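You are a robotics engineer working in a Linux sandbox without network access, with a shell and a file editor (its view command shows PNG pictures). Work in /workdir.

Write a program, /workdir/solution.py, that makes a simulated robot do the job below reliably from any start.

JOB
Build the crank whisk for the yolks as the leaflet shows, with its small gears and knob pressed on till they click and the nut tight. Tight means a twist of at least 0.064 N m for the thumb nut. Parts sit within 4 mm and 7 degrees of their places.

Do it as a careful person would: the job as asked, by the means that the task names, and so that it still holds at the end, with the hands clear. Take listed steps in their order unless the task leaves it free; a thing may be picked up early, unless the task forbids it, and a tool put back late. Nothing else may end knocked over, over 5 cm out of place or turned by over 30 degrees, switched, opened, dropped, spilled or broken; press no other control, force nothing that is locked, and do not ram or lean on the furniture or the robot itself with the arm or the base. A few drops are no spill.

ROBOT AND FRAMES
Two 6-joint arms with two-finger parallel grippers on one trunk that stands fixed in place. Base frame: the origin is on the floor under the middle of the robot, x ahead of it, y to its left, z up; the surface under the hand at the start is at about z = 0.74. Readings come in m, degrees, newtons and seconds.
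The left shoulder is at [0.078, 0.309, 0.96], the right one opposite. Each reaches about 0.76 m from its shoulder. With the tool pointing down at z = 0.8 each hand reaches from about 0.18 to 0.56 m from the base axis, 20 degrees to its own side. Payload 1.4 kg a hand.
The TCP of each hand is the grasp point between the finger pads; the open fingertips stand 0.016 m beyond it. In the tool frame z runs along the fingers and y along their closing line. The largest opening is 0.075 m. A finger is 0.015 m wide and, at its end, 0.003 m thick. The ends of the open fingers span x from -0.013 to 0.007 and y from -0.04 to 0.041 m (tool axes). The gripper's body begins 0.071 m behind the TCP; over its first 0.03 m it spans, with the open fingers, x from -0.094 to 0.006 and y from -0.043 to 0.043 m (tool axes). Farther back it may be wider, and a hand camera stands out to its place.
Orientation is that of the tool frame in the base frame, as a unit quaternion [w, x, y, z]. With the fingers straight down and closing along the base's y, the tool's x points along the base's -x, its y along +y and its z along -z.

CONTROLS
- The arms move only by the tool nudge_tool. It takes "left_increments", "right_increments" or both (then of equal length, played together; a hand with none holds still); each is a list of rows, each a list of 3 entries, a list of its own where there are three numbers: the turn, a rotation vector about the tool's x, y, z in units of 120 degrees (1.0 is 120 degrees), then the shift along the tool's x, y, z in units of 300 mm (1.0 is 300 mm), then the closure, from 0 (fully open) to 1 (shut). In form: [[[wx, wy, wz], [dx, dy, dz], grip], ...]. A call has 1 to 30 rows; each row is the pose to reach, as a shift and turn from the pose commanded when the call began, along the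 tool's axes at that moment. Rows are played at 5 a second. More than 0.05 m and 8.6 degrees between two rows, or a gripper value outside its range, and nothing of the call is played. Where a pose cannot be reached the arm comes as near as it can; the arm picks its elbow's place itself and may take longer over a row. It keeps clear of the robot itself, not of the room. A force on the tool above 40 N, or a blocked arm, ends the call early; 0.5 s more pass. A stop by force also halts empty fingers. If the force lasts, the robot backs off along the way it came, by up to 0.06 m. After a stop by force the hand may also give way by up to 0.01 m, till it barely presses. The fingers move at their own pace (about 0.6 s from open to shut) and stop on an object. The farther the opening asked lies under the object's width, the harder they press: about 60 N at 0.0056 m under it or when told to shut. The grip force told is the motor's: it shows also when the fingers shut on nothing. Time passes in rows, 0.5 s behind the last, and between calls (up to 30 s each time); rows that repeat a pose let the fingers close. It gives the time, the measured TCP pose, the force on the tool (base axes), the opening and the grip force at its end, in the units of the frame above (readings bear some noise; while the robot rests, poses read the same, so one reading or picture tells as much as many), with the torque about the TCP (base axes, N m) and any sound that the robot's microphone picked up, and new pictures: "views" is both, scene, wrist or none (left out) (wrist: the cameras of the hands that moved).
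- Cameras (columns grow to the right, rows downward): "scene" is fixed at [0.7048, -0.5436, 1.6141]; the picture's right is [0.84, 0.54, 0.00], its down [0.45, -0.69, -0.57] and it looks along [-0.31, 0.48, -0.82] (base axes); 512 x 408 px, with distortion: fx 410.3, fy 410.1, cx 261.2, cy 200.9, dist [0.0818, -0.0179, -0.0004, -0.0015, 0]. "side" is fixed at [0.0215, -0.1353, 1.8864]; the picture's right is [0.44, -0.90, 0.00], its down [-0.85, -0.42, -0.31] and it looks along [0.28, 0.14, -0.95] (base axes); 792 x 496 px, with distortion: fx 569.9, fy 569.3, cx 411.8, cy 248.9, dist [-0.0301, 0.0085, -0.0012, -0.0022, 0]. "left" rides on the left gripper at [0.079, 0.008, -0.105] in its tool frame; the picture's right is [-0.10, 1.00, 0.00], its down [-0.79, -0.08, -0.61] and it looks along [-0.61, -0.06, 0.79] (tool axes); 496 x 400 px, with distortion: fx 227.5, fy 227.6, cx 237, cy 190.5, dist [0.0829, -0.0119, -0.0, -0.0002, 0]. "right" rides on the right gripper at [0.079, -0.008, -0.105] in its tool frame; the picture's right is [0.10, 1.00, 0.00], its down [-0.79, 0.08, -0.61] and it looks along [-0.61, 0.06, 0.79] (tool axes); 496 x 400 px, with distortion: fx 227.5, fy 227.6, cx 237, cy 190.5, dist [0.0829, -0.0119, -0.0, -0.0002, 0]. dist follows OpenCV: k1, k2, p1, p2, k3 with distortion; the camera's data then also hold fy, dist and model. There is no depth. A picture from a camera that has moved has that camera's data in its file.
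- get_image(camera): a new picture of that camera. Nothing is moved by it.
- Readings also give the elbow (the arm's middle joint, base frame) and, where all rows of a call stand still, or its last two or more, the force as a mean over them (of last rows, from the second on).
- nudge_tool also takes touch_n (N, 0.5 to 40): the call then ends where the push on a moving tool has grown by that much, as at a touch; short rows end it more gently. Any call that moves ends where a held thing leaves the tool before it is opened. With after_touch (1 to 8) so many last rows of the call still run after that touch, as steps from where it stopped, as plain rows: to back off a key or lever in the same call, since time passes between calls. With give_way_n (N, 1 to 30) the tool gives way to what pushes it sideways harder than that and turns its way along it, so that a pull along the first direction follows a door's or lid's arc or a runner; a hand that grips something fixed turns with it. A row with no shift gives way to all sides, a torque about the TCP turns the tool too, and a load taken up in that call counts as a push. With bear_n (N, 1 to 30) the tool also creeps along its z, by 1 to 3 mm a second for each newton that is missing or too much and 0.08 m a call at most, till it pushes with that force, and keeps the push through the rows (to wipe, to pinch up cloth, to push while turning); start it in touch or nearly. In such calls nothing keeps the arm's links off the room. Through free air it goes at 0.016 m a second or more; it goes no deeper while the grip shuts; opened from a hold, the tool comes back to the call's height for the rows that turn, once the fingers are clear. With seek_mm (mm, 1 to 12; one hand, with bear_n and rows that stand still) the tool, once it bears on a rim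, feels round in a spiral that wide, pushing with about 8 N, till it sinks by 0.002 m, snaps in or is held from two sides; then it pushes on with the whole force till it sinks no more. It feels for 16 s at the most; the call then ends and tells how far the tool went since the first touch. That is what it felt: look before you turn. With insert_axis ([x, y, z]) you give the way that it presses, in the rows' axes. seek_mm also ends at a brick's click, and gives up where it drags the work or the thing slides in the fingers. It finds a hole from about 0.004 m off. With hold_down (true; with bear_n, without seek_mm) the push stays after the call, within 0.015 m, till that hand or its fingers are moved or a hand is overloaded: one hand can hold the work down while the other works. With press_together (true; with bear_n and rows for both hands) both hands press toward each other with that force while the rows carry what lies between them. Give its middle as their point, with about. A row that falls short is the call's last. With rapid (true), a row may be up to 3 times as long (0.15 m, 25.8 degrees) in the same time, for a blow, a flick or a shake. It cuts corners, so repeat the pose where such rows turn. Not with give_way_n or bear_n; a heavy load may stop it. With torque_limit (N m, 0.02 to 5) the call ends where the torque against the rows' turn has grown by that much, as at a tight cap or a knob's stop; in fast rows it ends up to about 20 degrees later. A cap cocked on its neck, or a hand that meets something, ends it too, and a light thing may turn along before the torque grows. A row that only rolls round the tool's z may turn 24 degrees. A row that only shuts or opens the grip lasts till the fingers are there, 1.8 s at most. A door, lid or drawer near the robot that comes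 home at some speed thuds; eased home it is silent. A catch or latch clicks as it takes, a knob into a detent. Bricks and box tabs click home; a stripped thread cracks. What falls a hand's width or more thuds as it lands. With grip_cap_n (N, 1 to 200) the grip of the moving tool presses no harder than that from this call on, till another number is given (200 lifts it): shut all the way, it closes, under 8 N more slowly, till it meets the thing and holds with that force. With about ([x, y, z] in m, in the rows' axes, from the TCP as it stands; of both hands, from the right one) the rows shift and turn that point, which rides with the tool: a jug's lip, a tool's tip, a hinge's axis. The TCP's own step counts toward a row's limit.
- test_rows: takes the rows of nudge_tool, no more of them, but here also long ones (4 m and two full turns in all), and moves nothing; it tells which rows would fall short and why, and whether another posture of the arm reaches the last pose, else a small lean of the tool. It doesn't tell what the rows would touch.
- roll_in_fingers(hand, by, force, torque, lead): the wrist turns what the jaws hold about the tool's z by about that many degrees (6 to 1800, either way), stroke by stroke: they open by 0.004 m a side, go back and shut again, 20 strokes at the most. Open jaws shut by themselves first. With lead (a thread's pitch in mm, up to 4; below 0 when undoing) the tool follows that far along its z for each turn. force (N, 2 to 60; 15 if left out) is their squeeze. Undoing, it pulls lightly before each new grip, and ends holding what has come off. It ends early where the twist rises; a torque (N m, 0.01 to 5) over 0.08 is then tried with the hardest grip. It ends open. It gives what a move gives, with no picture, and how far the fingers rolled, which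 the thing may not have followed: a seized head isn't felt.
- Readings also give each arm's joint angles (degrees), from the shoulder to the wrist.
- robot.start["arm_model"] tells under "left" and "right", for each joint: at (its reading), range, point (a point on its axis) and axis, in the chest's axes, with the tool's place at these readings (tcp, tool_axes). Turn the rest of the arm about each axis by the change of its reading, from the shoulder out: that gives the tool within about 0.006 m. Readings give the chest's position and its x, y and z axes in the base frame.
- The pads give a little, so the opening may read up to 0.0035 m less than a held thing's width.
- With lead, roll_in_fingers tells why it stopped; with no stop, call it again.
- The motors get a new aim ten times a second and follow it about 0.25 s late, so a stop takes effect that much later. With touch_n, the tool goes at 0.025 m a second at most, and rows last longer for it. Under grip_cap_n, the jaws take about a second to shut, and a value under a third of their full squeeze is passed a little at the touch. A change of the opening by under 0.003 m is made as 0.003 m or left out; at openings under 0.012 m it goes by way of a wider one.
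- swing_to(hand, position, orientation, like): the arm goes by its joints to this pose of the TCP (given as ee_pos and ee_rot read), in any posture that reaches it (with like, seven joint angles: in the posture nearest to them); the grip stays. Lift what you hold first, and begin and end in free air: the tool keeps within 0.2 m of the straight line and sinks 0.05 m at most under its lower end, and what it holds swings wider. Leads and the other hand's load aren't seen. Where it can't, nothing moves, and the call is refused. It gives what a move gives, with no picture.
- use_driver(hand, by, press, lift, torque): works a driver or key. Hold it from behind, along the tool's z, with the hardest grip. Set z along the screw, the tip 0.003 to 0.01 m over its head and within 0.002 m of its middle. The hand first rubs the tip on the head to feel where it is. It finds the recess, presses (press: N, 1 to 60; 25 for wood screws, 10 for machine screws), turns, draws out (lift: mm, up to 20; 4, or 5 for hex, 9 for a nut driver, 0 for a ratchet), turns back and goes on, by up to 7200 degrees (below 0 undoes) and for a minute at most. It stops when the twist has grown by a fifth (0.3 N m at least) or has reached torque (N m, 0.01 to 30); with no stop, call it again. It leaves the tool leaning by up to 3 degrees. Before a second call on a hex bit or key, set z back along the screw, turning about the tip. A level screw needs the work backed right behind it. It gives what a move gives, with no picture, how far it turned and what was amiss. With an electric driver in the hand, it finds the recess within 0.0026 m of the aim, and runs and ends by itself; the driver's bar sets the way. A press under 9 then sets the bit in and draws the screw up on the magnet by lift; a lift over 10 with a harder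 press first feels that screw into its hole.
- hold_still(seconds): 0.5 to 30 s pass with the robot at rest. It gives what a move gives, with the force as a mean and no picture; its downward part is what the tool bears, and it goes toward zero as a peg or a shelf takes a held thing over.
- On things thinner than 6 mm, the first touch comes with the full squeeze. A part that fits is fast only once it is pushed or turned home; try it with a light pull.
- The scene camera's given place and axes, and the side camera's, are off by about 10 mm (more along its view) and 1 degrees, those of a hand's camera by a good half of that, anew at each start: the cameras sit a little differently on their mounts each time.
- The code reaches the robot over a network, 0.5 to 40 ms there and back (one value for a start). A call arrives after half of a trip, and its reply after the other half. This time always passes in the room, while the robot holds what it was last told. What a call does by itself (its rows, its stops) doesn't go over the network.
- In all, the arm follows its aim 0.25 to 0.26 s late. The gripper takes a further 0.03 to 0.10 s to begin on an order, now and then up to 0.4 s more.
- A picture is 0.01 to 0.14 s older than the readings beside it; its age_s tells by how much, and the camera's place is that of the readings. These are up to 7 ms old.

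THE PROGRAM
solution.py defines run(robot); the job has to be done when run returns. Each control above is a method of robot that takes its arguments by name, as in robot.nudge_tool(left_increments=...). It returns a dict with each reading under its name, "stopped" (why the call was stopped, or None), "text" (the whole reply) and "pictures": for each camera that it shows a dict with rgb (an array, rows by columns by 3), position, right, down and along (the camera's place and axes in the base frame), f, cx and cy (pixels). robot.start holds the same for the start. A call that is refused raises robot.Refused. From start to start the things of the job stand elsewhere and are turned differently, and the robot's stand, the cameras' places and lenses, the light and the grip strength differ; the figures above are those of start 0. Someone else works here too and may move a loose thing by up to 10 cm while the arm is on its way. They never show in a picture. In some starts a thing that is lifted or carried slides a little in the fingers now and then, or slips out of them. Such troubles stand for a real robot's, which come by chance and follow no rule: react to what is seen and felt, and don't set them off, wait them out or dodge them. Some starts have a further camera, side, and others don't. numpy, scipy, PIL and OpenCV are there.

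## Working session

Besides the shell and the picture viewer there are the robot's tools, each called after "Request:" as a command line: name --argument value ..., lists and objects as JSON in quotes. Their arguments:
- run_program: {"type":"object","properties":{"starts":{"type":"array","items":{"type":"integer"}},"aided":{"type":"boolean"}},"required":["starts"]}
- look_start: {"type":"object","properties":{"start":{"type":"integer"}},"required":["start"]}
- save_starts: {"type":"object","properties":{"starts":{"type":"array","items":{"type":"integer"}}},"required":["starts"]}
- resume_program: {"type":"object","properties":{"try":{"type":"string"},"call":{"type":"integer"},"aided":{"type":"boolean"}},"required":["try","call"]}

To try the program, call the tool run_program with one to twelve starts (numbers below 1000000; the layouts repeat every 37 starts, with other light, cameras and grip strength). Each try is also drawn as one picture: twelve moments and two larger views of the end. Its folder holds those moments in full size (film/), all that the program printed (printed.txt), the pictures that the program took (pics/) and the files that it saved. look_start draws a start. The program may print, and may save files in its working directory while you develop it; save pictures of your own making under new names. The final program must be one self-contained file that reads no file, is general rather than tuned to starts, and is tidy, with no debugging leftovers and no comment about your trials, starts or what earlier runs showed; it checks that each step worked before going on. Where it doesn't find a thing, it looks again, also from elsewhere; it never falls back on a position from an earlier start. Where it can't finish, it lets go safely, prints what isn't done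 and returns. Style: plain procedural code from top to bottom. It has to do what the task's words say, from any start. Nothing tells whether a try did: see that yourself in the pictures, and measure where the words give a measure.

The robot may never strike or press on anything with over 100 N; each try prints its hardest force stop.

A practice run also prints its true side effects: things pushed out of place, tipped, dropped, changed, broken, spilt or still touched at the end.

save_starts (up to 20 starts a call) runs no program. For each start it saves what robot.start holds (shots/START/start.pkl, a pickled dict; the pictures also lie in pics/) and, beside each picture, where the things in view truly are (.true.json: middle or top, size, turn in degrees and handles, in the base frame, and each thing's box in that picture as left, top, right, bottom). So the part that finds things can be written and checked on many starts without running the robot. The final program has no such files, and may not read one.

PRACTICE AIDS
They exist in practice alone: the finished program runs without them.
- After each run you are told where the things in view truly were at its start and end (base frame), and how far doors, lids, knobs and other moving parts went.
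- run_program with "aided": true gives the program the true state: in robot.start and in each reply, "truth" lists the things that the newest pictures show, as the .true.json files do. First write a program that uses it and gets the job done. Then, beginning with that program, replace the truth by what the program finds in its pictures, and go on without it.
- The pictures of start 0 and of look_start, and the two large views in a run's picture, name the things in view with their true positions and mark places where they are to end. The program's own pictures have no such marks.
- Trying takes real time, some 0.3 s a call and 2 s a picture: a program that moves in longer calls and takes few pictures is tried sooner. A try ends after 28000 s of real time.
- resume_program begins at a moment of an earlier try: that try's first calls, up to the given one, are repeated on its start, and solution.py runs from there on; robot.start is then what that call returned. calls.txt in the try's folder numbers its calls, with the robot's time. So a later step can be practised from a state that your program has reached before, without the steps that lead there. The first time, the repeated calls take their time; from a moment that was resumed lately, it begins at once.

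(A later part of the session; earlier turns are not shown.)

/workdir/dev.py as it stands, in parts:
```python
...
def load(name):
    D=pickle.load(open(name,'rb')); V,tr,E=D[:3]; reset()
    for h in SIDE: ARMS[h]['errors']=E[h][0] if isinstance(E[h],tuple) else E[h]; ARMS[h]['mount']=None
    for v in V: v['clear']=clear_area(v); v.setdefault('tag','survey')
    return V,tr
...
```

```bash
cd /workdir; for d in $(ls -dv runs/033_start*); do echo "== $d $(grep -h 'plan nut' $d/log.txt | tail -1 | cut -d']' -f2) $(grep -h 'gripped nut' $d/log.txt | tail -1| cut -d']' -f2-)"; grep -h '  turn ' $d/log.txt | awk '{printf "%s/%s ", $4, $8}' | cut -c1-420; echo; grep -h 'crank twist' $d/log.txt | cut -c1-60; done
```

```text
== runs/033_start0  plan nut left direct 3.655 cost 3.655 lean 0 take 0.77 own 1.142   gripped nut gap 23.2 59.6 off [-0.49  1.44 -0.64]
0/-1.2 12/-1.6 156/-1.7 216/-2.1 360/-2.2 420/-4.7 564/-4.6 624/-2.3 768/-2.4 828/-3.0 972/-3.1 1032/-4.5 1176/-4.8 1236/-3.9 1380/-4.5 1440/-4.2 1584/-4.3 1644/-4.7 1788/-5.1 1848/-6.9 1992/-7.0 2050/-6.8 2130/-5.7 2155/-6.0 

[1024 296s] crank twist -5.657 [('beating', -86.0), ('gear l
[1036 298s] crank twist -4.565 [('beating', -86.0), ('gear l
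[1048 301s] crank twist -1.009 [('beating', -86.0), ('gear l
== runs/033_start1  plan nut left direct 3.103 cost 3.103 lean 0 take 1.005 own 1.142   gripped nut gap 23.1 54.5 off [ 0.95 -0.05 -0.28]
0/-1.5 12/0.3 156/0.3 216/-1.6 360/-2.2 420/-2.7 564/-2.7 624/-1.5 768/-1.6 828/-4.2 972/-4.2 1032/-3.1 1176/-3.6 1236/-5.1 1380/-5.0 1440/-6.0 1584/-6.0 1644/-5.3 1788/-5.8 1848/-5.7 1992/-5.5 2050/-7.3 2130/-6.7 2154/-5.6 

[982 300s] crank twist 6.442 [('beating', 120.0), ('gear li'
[994 303s] crank twist 4.439 [('beating', 120.0), ('gear li'
[1008 305s] crank twist 0.404 [('beating', 120.0), ('gear li
== runs/033_start3  plan nut left direct 2.618 cost 2.618 lean 0 take 0.772 own 1.142   gripped nut gap 23.7 48.8 off [ 0.87  0.28 -0.61]
0/-0.7 12/-1.1 156/-1.0 216/-2.8 360/-3.0 420/-3.2 564/-3.4 624/-3.9 768/-4.0 828/-4.7 972/-4.8 1032/-4.1 1176/-4.0 1236/-6.9 1380/-6.8 1440/-6.8 1584/-7.0 1644/-6.0 1788/-6.0 1848/-6.2 1992/-5.9 2050/-7.0 2130/-6.9 2154/-5.5 

[1024 293s] crank twist 4.959 [('beating', 151.0), ('gear li
[1040 296s] crank twist 3.639 [('beating', 151.0), ('gear li
== runs/033_start4  plan nut left direct 5.355 cost 5.355 lean 0 take 0.774 own 1.142   gripped nut gap 23.4 58.9 off [-0.52  0.1  -0.57]
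0/-1.2 144/-1.1 192/-3.7 336/-3.6 396/-2.8 540/-2.1 600/-2.4 744/-2.6 804/-2.2 948/-2.1 1008/-3.1 1152/-3.3 1212/-3.7 1356/-3.7 1416/-4.4 1560/-4.6 1620/-8.3 1764/-8.2 1824/-5.9 1968/-6.2 2028/-6.4 2130/-5.5 2157/-5.6 

[1179 314s] crank twist -1.777 [('beating', -178.0), ('gear 
== runs/033_start5  plan nut left direct 2.992 cost 2.992 lean 0 take 0.849 own 1.142   gripped nut gap 23.5 57.2 off [ 0.33 -0.18 -0.31]
0/-1.6 144/-1.9 192/-2.0 336/-2.4 402/-2.9 546/-2.7 612/-3.3 756/-3.2 822/-3.4 966/-3.9 1032/-4.4 1176/-4.9 1242/-5.3 1386/-5.6 1452/-5.2 1596/-5.5 1662/-5.8 1806/-5.6 1872/-7.3 2016/-7.2 2082/-7.4 2130/-7.8 2154/-6.0 

[980 305s] crank twist 1.141 [('beating', 91.0), ('gear li',
== runs/033_start6  plan nut left direct 8.287 cost 8.287 lean 0 take 2.452 own 0.98   gripped nut gap 25.4 58.4 off [-0.17 -0.47 -1.97]
0/-1.0 78/-19.9 162/-21.7 246/-1.9 330/-19.9 414/-21.8 498/-21.6 582/-20.0 666/-20.1 750/-20.1 834/-24.2 918/-22.5 1002/-22.5 1086/-22.5 1170/-23.1 1254/-3.8 1338/-15.2 1422/-18.4 1506/-15.6 1590/-19.3 1674/-16.4 1758/-16.1 1842/-19.8 1926/-18.1 2010/-18.6 2095/-18.3 2130/-18.2 2154/-18.3 2167/-18.0 2169/-18.2 2170/-18.2 2171/-18.0 2172/-18.4 2173/-18.1 2176/-12.3 2207/-13.3 2231/-13.0 2255/-12.9 2263/-15.9 2287/-15.

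[2102 309s] crank twist -4.082 [('beating', -179.0), ('gear 
[2115 311s] crank twist 3.125 [('beating', -179.0), ('gear l
== runs/033_start33  plan nut left direct 2.599 cost 2.599 lean 0 take 0.694 own 1.142   gripped nut gap 24.2 46.0 off [-0.46  0.19 -0.13]
0/-1.0 12/-1.1 156/-1.4 216/-1.7 360/-1.8 420/-1.1 564/-1.3 624/-3.0 768/-3.3 828/-4.2 972/-4.5 1032/-3.7 1176/-4.0 1236/-5.1 1380/-4.9 1440/-5.2 1584/-6.0 1644/-6.7 1788/-6.7 1848/-7.3 1992/-7.2 2050/-7.2 2130/-7.4 2154/-6.4 

[940 276s] crank twist -4.632 [('beating', 29.0), ('gear li'
[955 278s] crank twist -4.148 [('beating', 29.0), ('gear li'
[967 281s] crank twist -1.363 [('beating', 29.0), ('gear li'
== runs/033_start34  plan nut left direct 3.22 cost 3.22 lean 0 take 1.241 own 1.142   gripped nut gap 25.5 59.4 off [ 0.   -0.38 -0.26]
0/-1.4 144/-1.7 192/-1.3 336/-1.4 402/-3.0 546/-3.4 612/-4.0 756/-3.7 822/-2.9 966/-3.1 1032/-3.3 1176/-3.3 1242/-5.3 1386/-5.4 1452/-6.2 1596/-6.2 1662/-7.0 1806/-7.5 1872/-5.5 2016/-5.9 2082/-7.0 2130/-7.1 2154/-5.8 

[903 285s] crank twist 3.338 [('beating', -177.0), ('gear li
[920 288s] crank twist 2.575 [('beating', -177.0), ('gear li
== runs/033_start35  plan nut right direct 7.21 cost 7.21 lean 0 take 0.91 own 1.1   gripped nut gap 25.6 53.3 off [-1.31 -0.41 -3.13]
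0/-2.0 6/-5.6 84/-2.4 162/0.6 240/0.9 318/-3.9 396/-4.6 474/-2.4 552/-6.6 630/-5.2 708/-5.8 786/-0.5 864/-5.6 942/-5.0 1020/-7.8 1098/-3.3 1176/-5.8 1254/-2.7 1332/-1.2 1410/-8.7 1488/-6.2 1566/-6.7 1644/-6.4 1722/-6.5 1800/-3.5 1878/-8.0 1956/-7.3 2034/-4.3 2114/-9.1 2138/-8.3 

[1285 394s] crank twist 24.236 [('beating', -177.0), ('gear 
[1298 397s] crank twist -6.036 [('beating', -177.0), ('gear 
[1311 400s] crank twist 3.938 [('beating', -177.0), ('gear l
== runs/033_start36  plan nut left direct 6.96 cost 6.96 lean 0 take 0.851 own 1.1   gripped nut gap 25.6 49.5 off [-0.2  -0.32 -1.36]
0/-1.2 72/-1.5 144/-0.9 216/-3.2 288/-1.2 360/-1.6 432/-1.4 504/-1.7 576/-4.3 648/-1.5 720/-2.2 792/-4.4 864/-3.0 936/-3.2 1008/-3.7 1080/-3.7 1152/-4.1 1224/-3.4 1296/-4.8 1368/-4.2 1440/-3.7 1512/-6.8 1584/-3.8 1656/-7.5 1728/-7.7 1800/-5.4 1872/-4.8 1944/-5.9 2016/-6.1 2092/-6.6 2130/-5.5 2160/-5.5 2166/-5.9 

[1270 285s] crank twist -1.657 [('beating', -108.0), ('gear 
```

```bash
cd /workdir; W=200 ./L 033_start34 560 | grep -v '  turn \| turn [0-9]' | head -120
```

```text
== 033_start34
[563 248s] base lid 0.79 [-0.43 0.05 -0.05] [[-0.7, 0.5, 0.0], [1.0, -0.0, -0.4]]
[563 249s] hold cover 1.311 [-0.2 -0.33 -0.21 -0.17 -0. -0.13]
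[563 249s] insert error [0.8 -0.09 0.29 0.47]
[570 250s] base lid 0.81 [0.01 -0.57 -0.34] [[1.1, -0.3, -0.3], [0.1, 0.4, 0.0]]
[570 250s] check cover 1.515 [0.74 0.09 0.27 -0.38]
[570 250s] CHECKPOINT before crank
[574 251s] inspect crank [1.43] trust 1.425 moved [0.18 0.33 -0.01] tilt 0.046
[574 252s] plan crank left direct 2.977 cost 2.977 lean 30 take 0.564 own 1.96 
[577 252s] in sight 1.0
[577 252s] hover crank 1.344 [0.32 0.07 0.16]
[583 252s] gripped crank gap 28.9 59.5 off [0.22 -0.74 -0.25]
[589 254s] base lid 0.638 [0.62 0.17 -0.21] [[-0.2, 0.4, -0.3], [0.0, -0.0, -0.2]]
[589 254s] hold crank 1.497 [0.42 -0.47 0.04 0.16 0.24 0.4 ]
[589 254s] room [47.99 43.45] [5.66] 0.45
[591 254s] CHECKPOINT over crank
[594 255s] base lid 0.684 [-0.25 0.24 -0.08] [[-0.0, 0.2, -0.2], [0.4, 0.8, -1.3]]
[594 256s] hold crank 1.255 [0.06 0.01 -0.29 0.37 -0.07 0.22]
[594 256s] change [0.05 -0.24 0.21 -0.2 -0.08 -0.3 ]
[600 256s] sink 0.0 0.005 [0.23 -0.19]
[604 257s] base lid 0.645 [-0.36 -0.06 0.1 ] [[-0.1, 0.1, -0.4], [0.9, 0.6, -1.1]]
[604 257s] hold crank 1.146 [-0.14 -0.32 -0.2 1.14 -0.48 0.73]
[604 257s] insert error [0.42 -0.22 0.8 -1.34]
[612 259s] base lid 0.675 [0.36 -0.06 0.53] [[0.2, -0.5, -0.4], [0.0, 0.1, -0.2]]
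[612 259s] check crank 1.324 [0.02 0.28 3.02 -0.01]
[612 259s] CHECKPOINT before nut
[617 260s] inspect nut [1.12, 1.1] trust 1.118 moved [1.39 -0.16 -0.65] tilt 0.239
[617 264s] plan nut left direct 3.22 cost 3.22 lean 0 take 1.241 own 1.142 
[620 264s] in sight 0.8
[620 264s] hover nut 1.122 [-0.44 0.03 -0.23]
[627 264s] gripped nut gap 25.5 59.4 off [0. -0.38 -0.26]
[631 266s] > nudge right hand out of reach, approached as far as the arm can: row 16 (row 16: the arm would meet the robot's body; short by 0.005 m and 2.0 degrees)
[631 266s] REACH right [98. 27. 9. -51. -64. 68.] 0.071 0.052 [88. 41. 3. -44. -68. 46.]
[635 267s] base lid 0.858 [-0.96 0.24 0.01] [[0.2, -0.1, 0.2], [0.1, -0.9, -0.7]]
[635 267s] hold nut 0.978 [-0.75 -0.17 -1.8 3.9 -5.35 0.83]
[635 267s] room [13.1 9.71] [0.07] 1.047
[637 267s] CHECKPOINT over nut
[640 268s] base lid 0.847 [0.86 -0.03 0.14] [[0.2, 0.1, 0.1], [0.3, -0.9, -1.9]]
[640 269s] hold nut 1.049 [0.57 -0.11 -0.54 0.67 0.74 0.96]
[640 269s] change [-0.93 -0.51 0.59 -1.04 -0.39 -0.97]
[643 270s] base lid 0.841 [-0.61 0.34 0.05] [[0.5, -0.0, 0.0], [0.7, -1.2, -1.8]]
[643 270s] hold nut 1.003 [-0.32 0.17 0.78 0.69 0.29 0.06]
[643 270s] change [0.5 -0. -0.8 -0.54 -0.52 -0.03]
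[649 270s] sink 4.0 6.788 [0.75 -0.31]
[653 271s] base lid 0.852 [-0.13 0.26 -0.02] [[0.4, -0.0, 0.1], [-1.0, -0.4, 0.2]]
[653 271s] hold nut 1.044 [0.32 0.15 -0.74 -1.15 -0.37 -0.07]
[653 271s] insert error [0.68 6.34 1.04 0. ]
[779 273s] > nudge stopped in row 3 (left hand): the torque grew by the amount asked; the commanded pose is now the measured one
[784 273s] tighten 56.058 56.084 0.028 0.167 
[789 273s] tighten 56.658 56.005 0.062 0.167 
[794 273s] tighten 57.258 56.119 0.133 0.167 
[799 273s] tighten 57.858 56.36 0.155 0.167 
[804 273s] tighten 58.458 56.524 0.212 0.167 
[806 273s] screwed 2153.872 True 0.01 
[812 274s] base lid 0.856 [1.79 -1.67 -1.04] [[-0.0, 0.0, -0.1], [0.1, -0.0, -0.7]]
[812 274s] check nut 1.158 [0.71 0.12 0.2 0. ]
[812 274s] CHECKPOINT before knob
[817 275s] inspect knob [1.45, 1.45] trust 1.454 moved [-0.09 0.34 -0.05] tilt 82.167
[817 277s] plan knob right direct 6.224 cost 6.224 lean -36 take 1.237 own 1.975 
[820 277s] in sight 0.975
[820 277s] hover knob 1.228 [-0.07 -0.51 -0.03]
[827 277s] gripped knob gap 23.6 59.8 off [-0.47 -0.87 -1.46]
[835 278s] base crank 1.121 [-0.37 -0.72 -1.43] [[0.3, -0.3, 0.3], [-0.9, -0.4, -0.9]]
[835 278s] hold knob 1.408 [-0.05 -0.25 -0.26 0.76 0.73 -0.85]
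[835 278s] room [18.1 17.93] [8.91] 0.882
[839 278s] CHECKPOINT over knob
[843 278s] base crank 1.035 [-0.65 -0.31 -0.51] [[1.4, 0.6, 0.0], [-0.5, 0.4, 0.2]]
[843 279s] hold knob 1.347 [-0.46 -0.18 0.92 1.87 1.75 0.24]
[843 279s] change [0.83 0.47 -1.02 1.37 -1.99 1.4 ]
[849 279s] base crank 1.052 [-0.24 0.07 0.01] [[0.4, -0.1, 0.4], [-0.2, 0.1, -0.0]]
[849 279s] hold knob 1.414 [0.05 -0.12 -0.5 -0.73 -1.61 -0.53]
[849 279s] change [0.03 0.09 0.45 -0.64 1.73 -0.02]
[853 280s] base crank 1.115 [1.34 0.52 1.01] [[0.5, 0.1, 0.2], [-0.7, -1.0, -0.5]]
[853 280s] hold knob 1.386 [0.12 -0.02 0.05 0.13 0.09 0.09]
[853 280s] change [-1.21 -0.52 0.03 0.14 -0.11 -1.01]
[860 280s] sink 1.0 9.914 [1.95 1.94]
[861 280s] sink 0.948 0.948 [-2.01 -1.35]
[865 281s] base crank 1.219 [-0.37 0.4 2.07] [[-0.1, 0.3, 0.1], [-0.1, -0.6, 0.0]]
[865 281s] hold knob 1.362 [-1.34 0.28 -0.32 -0.12 -2.06 -0.11]
[865 281s] insert error [0.49 0.94 2.68 0. ]
[866 281s] press 8 [-1.67 0.53 -4.15]
[867 281s] press 13 [-1.88 0.17 -5.85]
[868 281s] > nudge right hand out of reach, approached as far as the arm can: row 3 (row 3: the arm would meet the robot's body; short by 0.005 m and 1.0 degrees)
[868 281s] REACH right [75. 45. -20. -30. -32. 95.] 0.062 0.018 [75. 50. -18. -27. -20. 95.]
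[868 281s] press 17 [-2.45 -0.43 -7.24]
[869 281s] > nudge right hand out of reach, approached as far as the arm can: row 1 (row 1: the arm would meet the robot's body; short by 0.012 m and 2.0 degrees)
[869 281s] REACH right [75. 45. -20. -30. -32. 95.] 0.062 0.019 [75. 51. -17. -27. -17. 95.]
[869 281s] press 21 [-4.13 0.7 -7.07]
[870 281s] > nudge right hand out of reach, approached as far as the arm can: row 1 (row 1: the arm would meet the robot's body; short by 0.011 m and 2.0 degrees)
[870 281s] REACH right [75. 45. -20. -30. -32. 95.] 0.062 0.019 [75. 53. -16. -26. -14. 95.]
[870 281s] press 25 [-4.13 0.7 -7.07]
[871 281s] > nudge right hand out of reach, approached as far as the arm can: row 1 (row 1: the arm would meet the robot's body; short by 0.012 m and 2.0 degrees)
[871 281s] REACH right [75. 45. -20. -30. -32. 95.] 0.062 0.018 [75. 54. -15. -26. -10. 95.]
[871 281s] press 29 [-4.13 0.69 -7.17]
[872 281s] > nudge right hand out of reach, approached as far as the arm can: row 1 (row 1: the arm would meet the robot's body; short by 0.011 m and 2.0 degrees)
[872 281s] REACH right [75. 45. -20. -30. -32. 95.] 0.062 0.018 [75. 55. -15. -25. -7. 95.]
[872 281s] press 33 [-4.13 0.69 -7.17]
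[873 281s] > nudge right hand out of reach, approached as far as the arm can: row 1 (row 1: the arm would meet the robot's body; short by 0.012 m and 2.0 degrees)
[873 281s] REACH right [75. 45. -20. -29. -32. 95.] 0.062 0.018 [75. 56. -14. -25. -5. 95.]
[873 281s] press 36 [-4.23 0.69 -7.17]
[876 281s] > nudge right hand out of reach, approached as far as the arm can: row 1 (row 1: the arm would meet the robot's body; short by 0.016 m and 3.0 degrees)
[876 281s] REACH right [75. 48. -21. -28. -26. 95.] 0.042 0.006 [75. 45. -27. -21. -27. 95.]
[882 282s] base crank 0.995 [0.81 -0.58 0.68] [[0.0, 0.4, -0.5], [-1.2, 0.1, -2.9]]
[882 282s] check knob 1.102 [2.57 -0.49 5.74 0. ]
[889 283s] press 8 [-0.42 1.11 -1.42]
[890 283s] press 13 [-0.27 1.55 -2.75]
[891 283s] > nudge heard: snap
[891 283s] press 17 [0.34 1.76 -4.26]
[898 283s] base crank 1.361 [-1.28 1.43 3.16] [[-0.8, 0.2, 0.2], [0.4, 0.4, -0.0]]
[898 283s] check knob 1.532 [1.42 -1.11 2.58 0. ]
[898 283s] CHECKPOINT before end
[902 285s] base lid 1.014 [-1.73 -0.49 0.99] [[-0.3, 0.4, 0.5], [0.0, 0.1, 0.0]]
[902 285s] base crank 1.235 [1.41 -0.95 -1.16] [[-0.3, -0.0, 0.3], [0.5, -0.2, -0.3]]
[902 285s] base crank 1.306 [-0.44 0.02 -0.47] [[-0.2, -0.1, 0.3], [-0.2, 0.4, 0.1]]
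[903 285s] crank twist 3.338 [('beating', -177.0), ('gear li', -173.0), ('crank a', 135.0), ('thumb n', -146.0)]
[919 287s] base lid 1.031 [-0.03 0.3 0.46] [[-0.3, 0.0, 0.0], [-0.1, -0.3, 0.4]]
[919 287s] base crank 1.175 [-0.13 0.43 2.25] [[0.2, -0.1, -0.2], [-0.3, -0.1, -0.1]]
[919 288s] base crank 1.165 [0.26 -0.19 0.33] [[0.1, -0.3, -0.3], [-0.1, 0.1, 0.1]]
[920 288s] crank twist 2.575 [('beating', -177.0), ('gear li', -173.0), ('crank a', 133.0), ('thumb n', -146.0)]
[924 289s] base lid 1.119 [-0.28 -0.12 -0.05] [[0.2, 0.1, 0.4], [-0.1, 0.0, 0.0]]
```

```bash
cd /workdir; W=260 ./L 033_start34 920; for d in $(ls -dv runs/03[03]_start* runs/029_start*); do echo "$(basename $d) $(grep -h 'JUDGE' $d/log.txt | sed -E "s/.*JUDGE//; s/'//g; s/, /,/g" | grep -o '(\(lid\|cover\|arm\|knob\)[^)]*)' | tr '\n' ' ')"; done
```

```text
== 033_start34
[920 288s] crank twist 2.575 [('beating', -177.0), ('gear li', -173.0), ('crank a', 133.0), ('thumb n', -146.0)]
[924 289s] base lid 1.119 [-0.28 -0.12 -0.05] [[0.2, 0.1, 0.4], [-0.1, 0.0, 0.0]]
[931 290s] lid twist 4.39 0.836 [('beating', -177.0), ('gear li', -173.0), ('crank a', 133.0), ('thumb n', -146.0)]
[943 292s] base lid 0.999 [0.01 -0.33 1.29] [[-0.4, 0.4, 0.7], [0.9, -0.4, -0.6]]
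[950 293s] lid twist 1.447 0.883 [('beating', -177.0), ('gear li', -175.0), ('crank a', 130.0), ('thumb n', -149.0)]
[958 293s] JUDGE ('beate', -21, -16, 56, -85, 0) ('beate', 21, -14, 56, 179, 2) ('lid', -26, 0, 117, 2, 0) ('gear', -1, 26, 119, -40, 0) ('cover', 1, 2, 110, 9, 0) ('arm', 14, 6, 138, -53, 2) ('gear', -21, -15, 102, -54, 0) ('gear', 22, -13, 102, 121, 2) ('nut
029_start16 (lid,-27,1,117,-2,0) (cover,0,0,110,-2,0) (arm,15,5,138,-54,2) (knob,35,-21,151,108,2) 
029_start17 (lid,-329,85,49,16,0) (cover,157,187,27,0,8) (arm,163,45,20,41,0) (knob,383,-106,12,27,82) 
029_start18 (lid,-27,2,117,0,0) (cover,-356,279,26,147,7) (arm,17,105,10,-149,0) (knob,-78,71,12,-137,82) 
029_start19 (lid,-27,1,117,0,0) (cover,-284,56,26,-168,8) (arm,-80,171,20,-37,0) (knob,-434,261,12,-115,82) 
029_start20 (lid,-27,-1,117,2,0) (cover,-2,-1,110,1,0) (arm,14,6,138,-52,2) (knob,35,-21,151,17,2) 
029_start21 (lid,-27,0,117,-1,0) (cover,-1,-1,110,-2,0) (arm,14,4,138,-57,2) (knob,32,-25,151,-52,2) 
029_start22 (lid,-27,0,117,2,0) (cover,1,2,110,2,0) (arm,16,7,138,-51,2) (knob,36,-20,151,-13,2) 
029_start23 (lid,-27,-2,117,3,0) (cover,-1,0,110,2,0) (arm,14,4,138,-52,2) (knob,35,-21,151,44,2) 
029_start24 (lid,-27,2,117,-3,0) (cover,-1,0,110,-4,0) (arm,15,4,138,-57,2) (knob,33,-23,151,81,2) 
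029_start25 (lid,-27,1,117,-3,0) (cover,0,-1,110,-3,0) (arm,16,4,138,-56,2) (knob,34,-25,151,106,2) 
030_start17 (lid,-26,2,117,-4,0) (cover,0,0,110,-3,0) (arm,15,5,138,-58,2) (knob,33,-24,151,-64,2) 
030_start18 (lid,-26,1,117,-4,0) (cover,1,0,110,-4,0) (arm,16,4,138,-57,2) (knob,34,-25,151,-38,2) 
030_start19 (lid,-27,2,117,-2,0) (cover,0,0,110,-3,0) (arm,15,5,138,-54,2) (knob,35,-22,151,136,2) 
030_start26 (lid,-26,1,117,-1,0) (cover,1,1,110,-1,0) (arm,16,5,138,-55,2) (knob,35,-22,151,-83,2) 
030_start27 (lid,-27,0,117,2,0) (cover,0,1,110,2,0) (arm,14,6,138,-56,2) (knob,33,-22,151,37,2) 
030_start28 (lid,-27,0,117,0,0) (cover,0,1,110,0,0) (arm,14,5,138,-54,2) (knob,33,-22,151,-43,2) 
030_start29 (lid,-27,0,117,0,0) (cover,1,0,110,1,0) (arm,12,4,138,-59,2) (knob,30,-25,151,-67,2) 
030_start30 (lid,-27,-1,117,2,0) (cover,1,0,110,5,0) (arm,14,6,138,-55,2) (knob,34,-22,151,31,2) 
030_start31 (lid,-28,-1,117,3,0) (cover,-1,0,110,2,0) (arm,14,6,138,-52,2) (knob,34,-20,151,166,2) 
030_start32 (lid,-28,1,117,-1,0) (cover,-1,0,110,0,0) (arm,13,4,138,-58,2) (knob,31,-25,151,-180,2) 
033_start0 (lid,-27,0,117,0,0) (cover,0,-1,110,0,0) (arm,14,4,138,-56,2) (knob,33,-23,151,-30,2) 
033_start1 (lid,-27,-2,117,2,0) (cover,1,0,110,3,0) (arm,14,5,138,-53,2) (knob,35,-22,151,-12,2) 
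033_start3 (lid,-27,0,117,2,0) (cover,-1,0,110,2,0) (arm,15,7,138,-50,2) (knob,37,-19,151,92,2) 
033_start4 (lid,-27,-1,117,0,0) (cover,-1,-2,110,-1,0) (arm,13,3,138,-59,2) (knob,30,-26,151,-51,2) 
033_start5 (lid,-27,-2,117,1,0) (cover,0,-1,110,2,0) (arm,13,4,138,-54,2) (knob,33,-23,151,146,2) 
033_start6 (lid,-27,-3,117,4,0) (cover,0,-1,110,4,0) (arm,22,21,138,-10,3) (knob,-91,-88,-728,-148,80) 
033_start33 (lid,-28,-1,117,-1,0) (cover,-3,-1,110,0,0) (arm,13,3,138,-56,2) (knob,31,-24,151,-172,2) 
033_start34 (lid,-26,0,117,2,0) (cover,1,2,110,9,0) (arm,14,6,138,-53,2) (knob,34,-21,151,-17,2) 
033_start35 (lid,-27,2,117,-2,0) (cover,0,2,110,-2,0) (arm,-23,16,139,-159,2) (knob,50,-7,134,7,0) 
033_start36 (lid,-26,2,117,-3,0) (cover,0,1,110,-4,0) (arm,15,4,138,-58,2) (knob,32,-25,151,3,2) 
```

```bash
cd /workdir; W=200 ./L 033_start34 520 | head -24; grep -h "stop" runs/033_start33/log.txt | head; cat runs/033_start33/printed.txt | tail -5
```

```text
== 033_start34
[522 233s] inspect cover [1.63] trust 1.626 moved [0.66 0.47 -0.5 ] tilt 7.062
[522 243s] plan cover right direct 2.989 cost 2.989 lean 36 take 0.619 own 1.948 
[525 244s] in sight 1.0
[525 244s] hover cover 1.519 [0.02 -0.36 0.27]
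[537 244s] gripped cover gap 32.7 59.8 off [1.33 1.25 1.31]
[542 245s] base lid 1.08 [0.82 -0.6 -0.1 ] [[-0.1, 0.0, -0.5], [0.3, 0.1, 0.1]]
[542 246s] hold cover 1.388 [-0.91 -0.26 -0.39 0.27 -0.13 -0.3 ]
[542 246s] room [63.22 58.72] [5.46] 0.421
[546 246s] CHECKPOINT over cover
[551 247s] base lid 0.812 [-0.01 0.29 0.11] [[-0.5, 0.4, 0.3], [0.8, -0.1, -0.4]]
[551 247s] hold cover 1.226 [0.52 -0.3 0.25 -0.08 -0.02 0.32]
[551 247s] change [-0.03 -0.69 -0.54 0.21 0.12 -0.32]
[559 247s] sink -2.0 -0.233 [1.06 1.52]
[563 248s] base lid 0.79 [-0.43 0.05 -0.05] [[-0.7, 0.5, 0.0], [1.0, -0.0, -0.4]]
[563 249s] hold cover 1.311 [-0.2 -0.33 -0.21 -0.17 -0. -0.13]
[563 249s] insert error [0.8 -0.09 0.29 0.47]
[570 250s] base lid 0.81 [0.01 -0.57 -0.34] [[1.1, -0.3, -0.3], [0.1, 0.4, 0.0]]
[570 250s] check cover 1.515 [0.74 0.09 0.27 -0.38]
[570 250s] CHECKPOINT before crank
[574 251s] inspect crank [1.43] trust 1.425 moved [0.18 0.33 -0.01] tilt 0.046
[574 252s] plan crank left direct 2.977 cost 2.977 lean 30 take 0.564 own 1.96 
[577 252s] in sight 1.0
[577 252s] hover crank 1.344 [0.32 0.07 0.16]
[674 258s]   > nudge stopped in row 5 (left hand): the force on the tool passed its limit at 40 N (the readings are from after the stop); the commanded pose is now the measured one
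[841 266s]   > nudge stopped in row 18 (left hand): the torque grew by the amount asked; the commanded pose is now the measured one
[841 266s]   turn 2154 -90 -76 0.0 -6.4 stopped in row 18 (left hand): the torque grew by the amount asked; the commanded pose is now the measured one 
```

```bash
cd /workdir; cat > t.py <<'E'
from dev import *
for run,lo in (('033_start34',560),('033_start35',600),('030_start30',500)):
  print(run)
  for f in sorted(glob.glob(f'runs/{run}/s*.pgz')):
    n=int(os.path.basename(f)[1:5])
    if n<lo: continue
    tr=pickle.load(gzip.open(f))[4]
    d={t['name']:t for t in tr}
    print(os.path.basename(f),[(k.split()[-1],d[k]['yaw'],d[k]['tilt'],np.round(np.array(d[k]['centre'])*1000).astype(int).tolist()) for k in ('beating bowl','gear lid','gear cover','crank arm') if k in d])
E
python3 t.py | cut -c1-220 | head -90
```

```text
033_start34
s0563_seatcover.pgz [('bowl', -176.0, 0, [349, 105, 784]), ('lid', -173.0, 0, [376, 109, 857]), ('cover', -174.0, 0, [350, 106, 851]), ('arm', 73.0, 0, [585, 152, 750])]
s0570_checkcover.pgz [('bowl', -176.0, 0, [349, 105, 784]), ('lid', -173.0, 0, [376, 109, 857]), ('cover', -174.0, 0, [350, 106, 850]), ('arm', 73.0, 0, [585, 152, 750])]
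s0574_inspectcrank.pgz [('bowl', -176.0, 0, [349, 105, 784]), ('lid', -173.0, 0, [376, 109, 857]), ('cover', -174.0, 0, [350, 106, 850]), ('arm', 73.0, 0, [585, 152, 750])]
s0577_hovercrank.pgz [('bowl', -176.0, 0, [349, 105, 784]), ('lid', -173.0, 0, [376, 109, 857]), ('cover', -174.0, 0, [350, 106, 850]), ('arm', 73.0, 0, [585, 152, 750])]
s0589_seatcrank.pgz [('bowl', -176.0, 0, [349, 105, 784]), ('lid', -173.0, 0, [376, 109, 857]), ('cover', -174.0, 0, [350, 106, 850]), ('arm', 131.0, 1, [334, 99, 921])]
s0594_seatcrank.pgz [('bowl', -176.0, 0, [349, 105, 784]), ('lid', -173.0, 0, [376, 109, 857]), ('cover', -174.0, 0, [350, 106, 850]), ('arm', 132.0, 1, [335, 99, 900])]
s0604_seatcrank.pgz [('bowl', -176.0, 0, [349, 105, 784]), ('lid', -173.0, 0, [376, 109, 857]), ('cover', -174.0, 0, [350, 106, 850]), ('arm', 132.0, 1, [335, 99, 879])]
s0612_checkcrank.pgz [('bowl', -176.0, 0, [349, 105, 784]), ('lid', -173.0, 0, [376, 109, 857]), ('cover', -174.0, 0, [350, 106, 850]), ('arm', 132.0, 3, [335, 100, 878])]
s0617_inspectnut.pgz [('bowl', -176.0, 0, [349, 105, 784]), ('lid', -173.0, 0, [376, 109, 857]), ('cover', -174.0, 0, [350, 106, 850]), ('arm', 132.0, 3, [335, 100, 878])]
s0620_hovernut.pgz [('bowl', -176.0, 0, [349, 105, 784]), ('lid', -173.0, 0, [376, 109, 857]), ('cover', -174.0, 0, [350, 106, 850]), ('arm', 132.0, 3, [335, 100, 878])]
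s0635_seatnut.pgz [('bowl', -176.0, 0, [349, 105, 784]), ('lid', -173.0, 0, [376, 109, 857]), ('cover', -174.0, 0, [350, 106, 850]), ('arm', 132.0, 3, [335, 100, 878])]
s0640_seatnut.pgz [('bowl', -176.0, 0, [349, 105, 784]), ('lid', -173.0, 0, [376, 109, 857]), ('cover', -174.0, 0, [350, 106, 850]), ('arm', 132.0, 3, [335, 100, 878])]
s0643_seatnut.pgz [('bowl', -176.0, 0, [349, 105, 784]), ('lid', -173.0, 0, [376, 109, 857]), ('cover', -174.0, 0, [350, 106, 850]), ('arm', 132.0, 3, [335, 100, 878])]
s0653_seatnut.pgz [('bowl', -176.0, 0, [349, 105, 784]), ('lid', -173.0, 0, [375, 108, 858]), ('cover', -174.0, 0, [350, 106, 851]), ('arm', 132.0, 3, [335, 100, 879])]
s0812_checknut.pgz [('bowl', -177.0, 0, [349, 105, 784]), ('lid', -174.0, 0, [376, 108, 857]), ('cover', -175.0, 0, [349, 106, 850]), ('arm', 129.0, 2, [335, 100, 878])]
s0817_inspectknob.pgz [('bowl', -177.0, 0, [349, 105, 784]), ('lid', -174.0, 0, [376, 108, 857]), ('cover', -175.0, 0, [349, 106, 850]), ('arm', 129.0, 2, [335, 100, 878])]
s0820_hoverknob.pgz [('bowl', -177.0, 0, [349, 105, 784]), ('lid', -174.0, 0, [376, 108, 857]), ('cover', -175.0, 0, [349, 106, 850]), ('arm', 129.0, 2, [335, 100, 878])]
s0835_seatknob.pgz [('bowl', -177.0, 0, [349, 105, 784]), ('lid', -174.0, 0, [376, 108, 857]), ('cover', -175.0, 0, [349, 106, 850]), ('arm', 129.0, 2, [335, 100, 878])]
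s0843_seatknob.pgz [('bowl', -177.0, 0, [349, 105, 784]), ('lid', -174.0, 0, [376, 108, 857]), ('cover', -175.0, 0, [349, 106, 850]), ('arm', 129.0, 2, [335, 100, 878])]
s0849_seatknob.pgz [('bowl', -177.0, 0, [349, 105, 784]), ('lid', -174.0, 0, [376, 108, 857]), ('cover', -175.0, 0, [349, 106, 850]), ('arm', 129.0, 2, [335, 100, 878])]
s0853_seatknob.pgz [('bowl', -177.0, 0, [349, 105, 784]), ('lid', -174.0, 0, [376, 108, 857]), ('cover', -175.0, 0, [349, 106, 850]), ('arm', 129.0, 2, [335, 100, 878])]
s0865_seatknob.pgz [('bowl', -177.0, 0, [349, 105, 784]), ('lid', -174.0, 0, [376, 108, 857]), ('cover', -175.0, 0, [349, 106, 850]), ('arm', 133.0, 2, [335, 99, 878])]
s0882_checkknob.pgz [('bowl', -177.0, 0, [349, 105, 784]), ('lid', -173.0, 0, [375, 107, 857]), ('cover', -165.0, 0, [347, 103, 850]), ('arm', 135.0, 2, [335, 97, 878])]
s0898_checkknob.pgz [('bowl', -177.0, 0, [349, 105, 784]), ('lid', -173.0, 0, [375, 107, 857]), ('cover', -165.0, 0, [347, 103, 850]), ('arm', 135.0, 2, [335, 97, 878])]
s0903_cranktwist.pgz [('bowl', -177.0, 0, [349, 105, 784]), ('lid', -173.0, 0, [375, 107, 857]), ('cover', -165.0, 0, [347, 103, 850]), ('arm', 135.0, 2, [335, 97, 878])]
s0920_cranktwist.pgz [('bowl', -177.0, 0, [349, 105, 784]), ('lid', -173.0, 0, [375, 107, 857]), ('cover', -165.0, 0, [347, 103, 850]), ('arm', 133.0, 2, [335, 97, 878])]
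s0931_twist.pgz [('bowl', -177.0, 0, [349, 105, 784]), ('lid', -173.0, 0, [375, 107, 857]), ('cover', -165.0, 0, [347, 103, 850]), ('arm', 133.0, 2, [335, 97, 878])]
s0950_twist.pgz [('bowl', -177.0, 0, [349, 105, 784]), ('lid', -175.0, 0, [375, 106, 857]), ('cover', -168.0, 0, [348, 103, 850]), ('arm', 130.0, 2, [335, 98, 878])]
033_start35
s0609_seatcrank.pgz [('bowl', -176.0, 0, [363, 61, 784]), ('lid', -178.0, 0, [389, 63, 857]), ('cover', -178.0, 0, [362, 60, 850]), ('arm', 127.0, 1, [349, 56, 879])]
s0616_checkcrank.pgz [('bowl', -176.0, 0, [363, 61, 784]), ('lid', -178.0, 0, [389, 63, 857]), ('cover', -178.0, 0, [362, 60, 850]), ('arm', 127.0, 4, [348, 56, 878])]
s0620_inspectnut.pgz [('bowl', -176.0, 0, [363, 61, 784]), ('lid', -178.0, 0, [389, 63, 857]), ('cover', -178.0, 0, [362, 60, 850]), ('arm', 127.0, 4, [348, 56, 878])]
s0624_hovernut.pgz [('bowl', -176.0, 0, [363, 61, 784]), ('lid', -178.0, 0, [389, 63, 857]), ('cover', -178.0, 0, [362, 60, 850]), ('arm', 127.0, 4, [348, 56, 878])]
s0638_seatnut.pgz [('bowl', -176.0, 0, [363, 61, 784]), ('lid', -178.0, 0, [389, 63, 857]), ('cover', -178.0, 0, [362, 60, 850]), ('arm', 127.0, 4, [348, 56, 878])]
s0643_seatnut.pgz [('bowl', -176.0, 0, [363, 61, 784]), ('lid', -178.0, 0, [389, 63, 857]), ('cover', -178.0, 0, [362, 60, 850]), ('arm', 127.0, 4, [348, 56, 878])]
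s0652_seatnut.pgz [('bowl', -176.0, 0, [363, 61, 784]), ('lid', -177.0, 0, [390, 63, 858]), ('cover', -178.0, 0, [362, 60, 851]), ('arm', 127.0, 4, [349, 56, 878])]
s0973_checknut.pgz [('bowl', -177.0, 0, [362, 61, 784]), ('lid', -179.0, 0, [389, 60, 857]), ('cover', -179.0, 0, [362, 59, 850]), ('arm', 23.0, 1, [386, 46, 879])]
s0977_inspectknob.pgz [('bowl', -177.0, 0, [362, 61, 784]), ('lid', -179.0, 0, [389, 60, 857]), ('cover', -179.0, 0, [362, 59, 850]), ('arm', 23.0, 1, [386, 46, 879])]
s0980_hoverknob.pgz [('bowl', -177.0, 0, [362, 61, 784]), ('lid', -179.0, 0, [389, 60, 857]), ('cover', -179.0, 0, [362, 59, 850]), ('arm', 23.0, 1, [386, 46, 879])]
s0992_seatknob.pgz [('bowl', -177.0, 0, [362, 61, 784]), ('lid', -179.0, 0, [389, 60, 857]), ('cover', -179.0, 0, [362, 59, 850]), ('arm', 23.0, 1, [386, 46, 879])]
s1022_seatknob.pgz [('bowl', -177.0, 0, [362, 61, 784]), ('lid', -179.0, 0, [389, 60, 857]), ('cover', -179.0, 0, [362, 59, 850]), ('arm', 23.0, 1, [386, 46, 879])]
s1047_seatknob.pgz [('bowl', -177.0, 0, [362, 61, 784]), ('lid', -179.0, 0, [389, 60, 857]), ('cover', -179.0, 0, [362, 59, 850]), ('arm', 23.0, 1, [386, 46, 879])]
s1074_seatknob.pgz [('bowl', -177.0, 0, [362, 61, 784]), ('lid', -179.0, 0, [389, 60, 857]), ('cover', -179.0, 0, [362, 59, 850]), ('arm', 23.0, 1, [386, 46, 879])]
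s1100_seatknob.pgz [('bowl', -177.0, 0, [362, 61, 784]), ('lid', -179.0, 0, [389, 60, 857]), ('cover', -179.0, 0, [362, 59, 850]), ('arm', 23.0, 1, [386, 46, 879])]
s1126_seatknob.pgz [('bowl', -177.0, 0, [362, 61, 784]), ('lid', -179.0, 0, [389, 60, 857]), ('cover', -179.0, 0, [362, 59, 850]), ('arm', 23.0, 1, [386, 46, 879])]
s1152_seatknob.pgz [('bowl', -177.0, 0, [362, 61, 784]), ('lid', -179.0, 0, [389, 60, 857]), ('cover', -179.0, 0, [362, 59, 850]), ('arm', 23.0, 1, [386, 46, 879])]
s1179_seatknob.pgz [('bowl', -177.0, 0, [362, 61, 784]), ('lid', -179.0, 0, [389, 60, 857]), ('cover', -179.0, 0, [362, 59, 850]), ('arm', 23.0, 1, [386, 46, 879])]
s1187_seatknob.pgz [('bowl', -177.0, 0, [362, 61, 784]), ('lid', -179.0, 0, [389, 60, 857]), ('cover', -179.0, 0, [362, 59, 850]), ('arm', 23.0, 1, [386, 46, 879])]
s1190_seatknob.pgz [('bowl', -177.0, 0, [362, 61, 784]), ('lid', -179.0, 0, [389, 60, 857]), ('cover', -179.0, 0, [362, 59, 850]), ('arm', 23.0, 1, [386, 46, 879])]
s1203_seatknob.pgz [('bowl', -177.0, 0, [362, 61, 784]), ('lid', -179.0, 0, [389, 60, 857]), ('cover', -179.0, 0, [362, 59, 850]), ('arm', 23.0, 1, [386, 46, 879])]
s1211_checkknob.pgz [('bowl', -177.0, 0, [362, 61, 784]), ('lid', -179.0, 0, [389, 60, 857]), ('cover', -179.0, 0, [362, 59, 850]), ('arm', 23.0, 1, [386, 46, 879])]
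s1215_checkknob.pgz [('bowl', -177.0, 0, [362, 61, 784]), ('lid', -179.0, 0, [389, 60, 857]), ('cover', -179.0, 0, [362, 59, 850]), ('arm', 23.0, 1, [386, 46, 879])]
s1220_checkknob.pgz [('bowl', -177.0, 0, [362, 61, 784]), ('lid', -179.0, 0, [389, 60, 857]), ('cover', -179.0, 0, [362, 59, 850]), ('arm', 23.0, 1, [386, 46, 879])]
s1245_checkknob.pgz [('bowl', -177.0, 0, [362, 61, 784]), ('lid', -179.0, 0, [389, 60, 857]), ('cover', -179.0, 0, [362, 59, 850]), ('arm', 23.0, 1, [386, 46, 879])]
s1249_checkknob.pgz [('bowl', -177.0, 0, [362, 61, 784]), ('lid', -179.0, 0, [389, 60, 857]), ('cover', -179.0, 0, [362, 59, 850]), ('arm', 23.0, 1, [386, 46, 879])]
s1253_checkknob.pgz [('bowl', -177.0, 0, [362, 61, 784]), ('lid', -179.0, 0, [389, 60, 857]), ('cover', -179.0, 0, [362, 59, 850]), ('arm', 23.0, 1, [386, 46, 879])]
s1272_checkknob.pgz [('bowl', -177.0, 0, [362, 61, 784]), ('lid', -179.0, 0, [389, 60, 857]), ('cover', -179.0, 0, [362, 59, 850]), ('arm', 24.0, 2, [386, 46, 879])]
s1276_checkknob.pgz [('bowl', -177.0, 0, [362, 61, 784]), ('lid', -179.0, 0, [389, 60, 857]), ('cover', -179.0, 0, [362, 59, 850]), ('arm', 24.0, 2, [386, 46, 879])]
s1280_checkknob.pgz [('bowl', -177.0, 0, [362, 61, 784]), ('lid', -179.0, 0, [389, 60, 857]), ('cover', -179.0, 0, [362, 59, 850]), ('arm', 24.0, 2, [386, 46, 879])]
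s1285_cranktwist.pgz [('bowl', -177.0, 0, [362, 61, 784]), ('lid', -179.0, 0, [389, 60, 857]), ('cover', -179.0, 0, [362, 59, 850]), ('arm', 24.0, 2, [386, 46, 879])]
s1298_cranktwist.pgz [('bowl', -177.0, 0, [362, 61, 784]), ('lid', -179.0, 0, [389, 60, 857]), ('cover', -179.0, 0, [362, 59, 850]), ('arm', 24.0, 2, [386, 46, 879])]
s1311_cranktwist.pgz [('bowl', -177.0, 0, [362, 61, 784]), ('lid', -179.0, 0, [389, 60, 857]), ('cover', -179.0, 0, [362, 59, 850]), ('arm', 24.0, 2, [386, 46, 879])]
s1323_twist.pgz [('bowl', -177.0, 0, [362, 61, 784]), ('lid', -179.0, 0, [389, 60, 857]), ('cover', -179.0, 0, [362, 59, 850]), ('arm', 24.0, 2, [386, 46, 879])]
030_start30
s0513_seatdrivegear.pgz [('bowl', 150.0, 0, [468, 193, 784]), ('lid', 154.0, 0, [491, 181, 857]), ('cover', -2.0, 0, [520, -35, 767]), ('arm', -80.0, 0, [335, -78, 750])]
s0521_checkdrivegear.pgz [('bowl', 150.0, 0, [468, 193, 784]), ('lid', 154.0, 0, [491, 181, 857]), ('cover', -2.0, 0, [520, -35, 767]), ('arm', -80.0, 0, [335, -78, 750])]
s0526_inspectcover.pgz [('bowl', 150.0, 0, [468, 193, 784]), ('lid', 154.0, 0, [491, 181, 857]), ('cover', -2.0, 0, [520, -35, 767]), ('arm', -80.0, 0, [335, -78, 750])]
s0529_hovercover.pgz [('bowl', 150.0, 0, [468, 193, 784]), ('lid', 154.0, 0, [491, 181, 857]), ('cover', -2.0, 0, [520, -35, 767]), ('arm', -80.0, 0, [335, -78, 750])]
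s0547_seatcover.pgz [('bowl', 150.0, 0, [468, 193, 784]), ('lid', 154.0, 0, [491, 181, 857]), ('cover', 155.0, 1, [466, 191, 927]), ('arm', -80.0, 0, [335, -78, 750])]
s0556_seatcover.pgz [('bowl', 150.0, 0, [468, 193, 784]), ('lid', 154.0, 0, [491, 181, 857]), ('cover', 153.0, 1, [467, 193, 871]), ('arm', -80.0, 0, [335, -78, 750])]
s0559_seatcover.pgz [('bowl', 150.0, 0, [468, 193, 784]), ('lid', 154.0, 0, [491, 181, 857]), ('cover', 155.0, 0, [467, 193, 871]), ('arm', -80.0, 0, [335, -78, 750])]
s0571_seatcover.pgz [('bowl', 150.0, 0, [468, 193, 784]), ('lid', 154.0, 0, [491, 181, 857]), ('cover', 156.0, 1, [466, 193, 851]), ('arm', -80.0, 0, [335, -78, 750])]
s0579_checkcover.pgz [('bowl', 150.0, 0, [468, 193, 784]), ('lid', 154.0, 0, [491, 181, 857]), ('cover', 156.0, 0, [466, 193, 850]), ('arm', -80.0, 0, [335, -78, 750])]
s0583_inspectcrank.pgz [('bowl', 150.0, 0, [468, 193, 784]), ('lid', 154.0, 0, [491, 181, 857]), ('cover', 156.0, 0, [466, 193, 850]), ('arm', -80.0, 0, [335, -78, 750])]
s0588_hovercrank.pgz [('bowl', 150.0, 0, [468, 193, 784]), ('lid', 154.0, 0, [491, 181, 857]), ('cover', 156.0, 0, [466, 193, 850]), ('arm', -80.0, 0, [335, -78, 750])]
s0602_seatcrank.pgz [('bowl', 150.0, 0, [468, 193, 784]), ('lid', 154.0, 0, [491, 181, 857]), ('cover', 156.0, 0, [466, 193, 850]), ('arm', 100.0, 0, [450, 193, 922])]
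s0607_seatcrank.pgz [('bowl', 150.0, 0, [468, 193, 784]), ('lid', 154.0, 0, [491, 181, 857]), ('cover', 156.0, 0, [466, 193, 850]), ('arm', 99.0, 1, [450, 195, 899])]
s0610_seatcrank.pgz [('bowl', 150.0, 0, [468, 193, 784]), ('lid', 154.0, 0, [491, 181, 857]), ('cover', 156.0, 0, [466, 193, 850]), ('arm', 99.0, 1, [451, 195, 898])]
s0620_seatcrank.pgz [('bowl', 150.0, 0, [468, 193, 784]), ('lid', 154.0, 0, [491, 181, 857]), ('cover', 156.0, 0, [466, 193, 850]), ('arm', 99.0, 0, [451, 194, 879])]
s0628_checkcrank.pgz [('bowl', 150.0, 0, [468, 193, 784]), ('lid', 154.0, 0, [491, 181, 857]), ('cover', 156.0, 0, [466, 193, 850]), ('arm', 99.0, 3, [451, 195, 878])]
s0632_inspectnut.pgz [('bowl', 150.0, 0, [468, 193, 784]), ('lid', 154.0, 0, [491, 181, 857]), ('cover', 156.0, 0, [466, 193, 850]), ('arm', 99.0, 3, [451, 195, 878])]
s0635_hovernut.pgz [('bowl', 150.0, 0, [468, 193, 784]), ('lid', 154.0, 0, [491, 181, 857]), ('cover', 156.0, 0, [466, 193, 850]), ('arm', 99.0, 3, [451, 195, 878])]
s0649_seatnut.pgz [('bowl', 150.0, 0, [468, 193, 784]), ('lid', 154.0, 0, [491, 181, 857]), ('cover', 156.0, 0, [466, 193, 850]), ('arm', 99.0, 3, [451, 195, 878])]
s0657_seatnut.pgz [('bowl', 150.0, 0, [468, 193, 784]), ('lid', 154.0, 0, [491, 181, 857]), ('cover', 156.0, 0, [466, 193, 850]), ('arm', 99.0, 3, [451, 195, 878])]
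s0662_seatnut.pgz [('bowl', 150.0, 0, [468, 193, 784]), ('lid', 154.0, 0, [491, 181, 857]), ('cover', 156.0, 0, [466, 193, 850]), ('arm', 99.0, 3, [451, 195, 878])]
s0684_seatnut.pgz [('bowl', 150.0, 0, [468, 193, 784]), ('lid', 154.0, 0, [491, 181, 857]), ('cover', 156.0, 0, [466, 193, 850]), ('arm', 100.0, 3, [452, 196, 878])]
s0855_checknut.pgz [('bowl', 147.0, 0, [465, 191, 784]), ('lid', 149.0, 0, [488, 177, 857]), ('cover', 152.0, 0, [464, 192, 850]), ('arm', 98.0, 2, [447, 194, 878])]
s0859_checknut.pgz [('bowl', 147.0, 0, [465, 191, 784]), ('lid', 149.0, 0, [488, 177, 857]), ('cover', 152.0, 0, [464, 192, 850]), ('arm', 98.0, 2, [447, 194, 878])]
s0864_checknut.pgz [('bowl', 147.0, 0, [465, 191, 784]), ('lid', 149.0, 0, [488, 177, 857]), ('cover', 152.0, 0, [464, 192, 850]), ('arm', 98.0, 2, [447, 194, 878])]
```

```bash
cd /workdir; W=200 ./L 033_start33 640 | head -24
```

```text
== 033_start33
[641 253s] in sight 0.75
[641 253s] hover nut 1.17 [-0.04 -0.23 -0.32]
[650 254s] gripped nut gap 23.8 49.5 off [-0.7 0.11 -0.92]
[655 254s] put nut [-0.22 0.29 -0.4 ] gap 23.8
[661 255s] inspect nut [1.22, 1.2] trust 1.217 moved [0.09 -0.3 0.37] tilt 0.017
[661 257s] plan nut left direct 2.599 cost 2.599 lean 0 take 0.694 own 1.142 
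[666 258s] in sight 1.0
[666 258s] hover nut 1.235 [-0.3 -0.34 -0.27]
[674 258s] > nudge stopped in row 5 (left hand): the force on the tool passed its limit at 40 N (the readings are from after the stop); the commanded pose is now the measured one
[674 258s] gripped nut gap 24.2 46.0 off [-0.46 0.19 -0.13]
[679 259s] base lid 0.855 [0.61 -0.35 -0.25] [[0.1, 0.2, -0.2], [-0.2, 0.1, -0.5]]
[679 259s] hold nut 0.842 [-1.69 0.72 1.45 -0.98 2.56 -2.36]
[679 259s] room [15.48 12.05] [4.95] 0.956
[681 259s] CHECKPOINT over nut
[684 260s] base lid 0.84 [0.18 0.01 -0.21] [[0.1, 0.4, -0.2], [-0.4, 0.1, -0.5]]
[684 261s] hold nut 0.893 [-0.24 0.01 0.35 1.73 -1.39 -0.05]
[684 261s] change [-0.38 -0.17 -0.34 0.56 2.15 0.2 ]
[688 262s] base lid 0.853 [0.16 -0.04 0.27] [[0.1, 0.3, -0.1], [-0.5, 0.2, -0.5]]
[688 262s] hold nut 0.932 [1.07 -0.54 -0.38 1.29 1.93 -0.51]
[688 262s] change [0.39 1.11 0.35 2.19 -0.78 0.24]
[691 263s] base lid 0.861 [-0.03 -0.06 -0.13] [[0.1, 0.3, -0.4], [-0.4, 0.2, -0.6]]
[691 263s] hold nut 0.885 [-0.01 0.25 0.09 0.57 -0.09 -0.03]
[691 263s] change [0.17 -0.15 -0.07 0.41 0.41 0.13]
```

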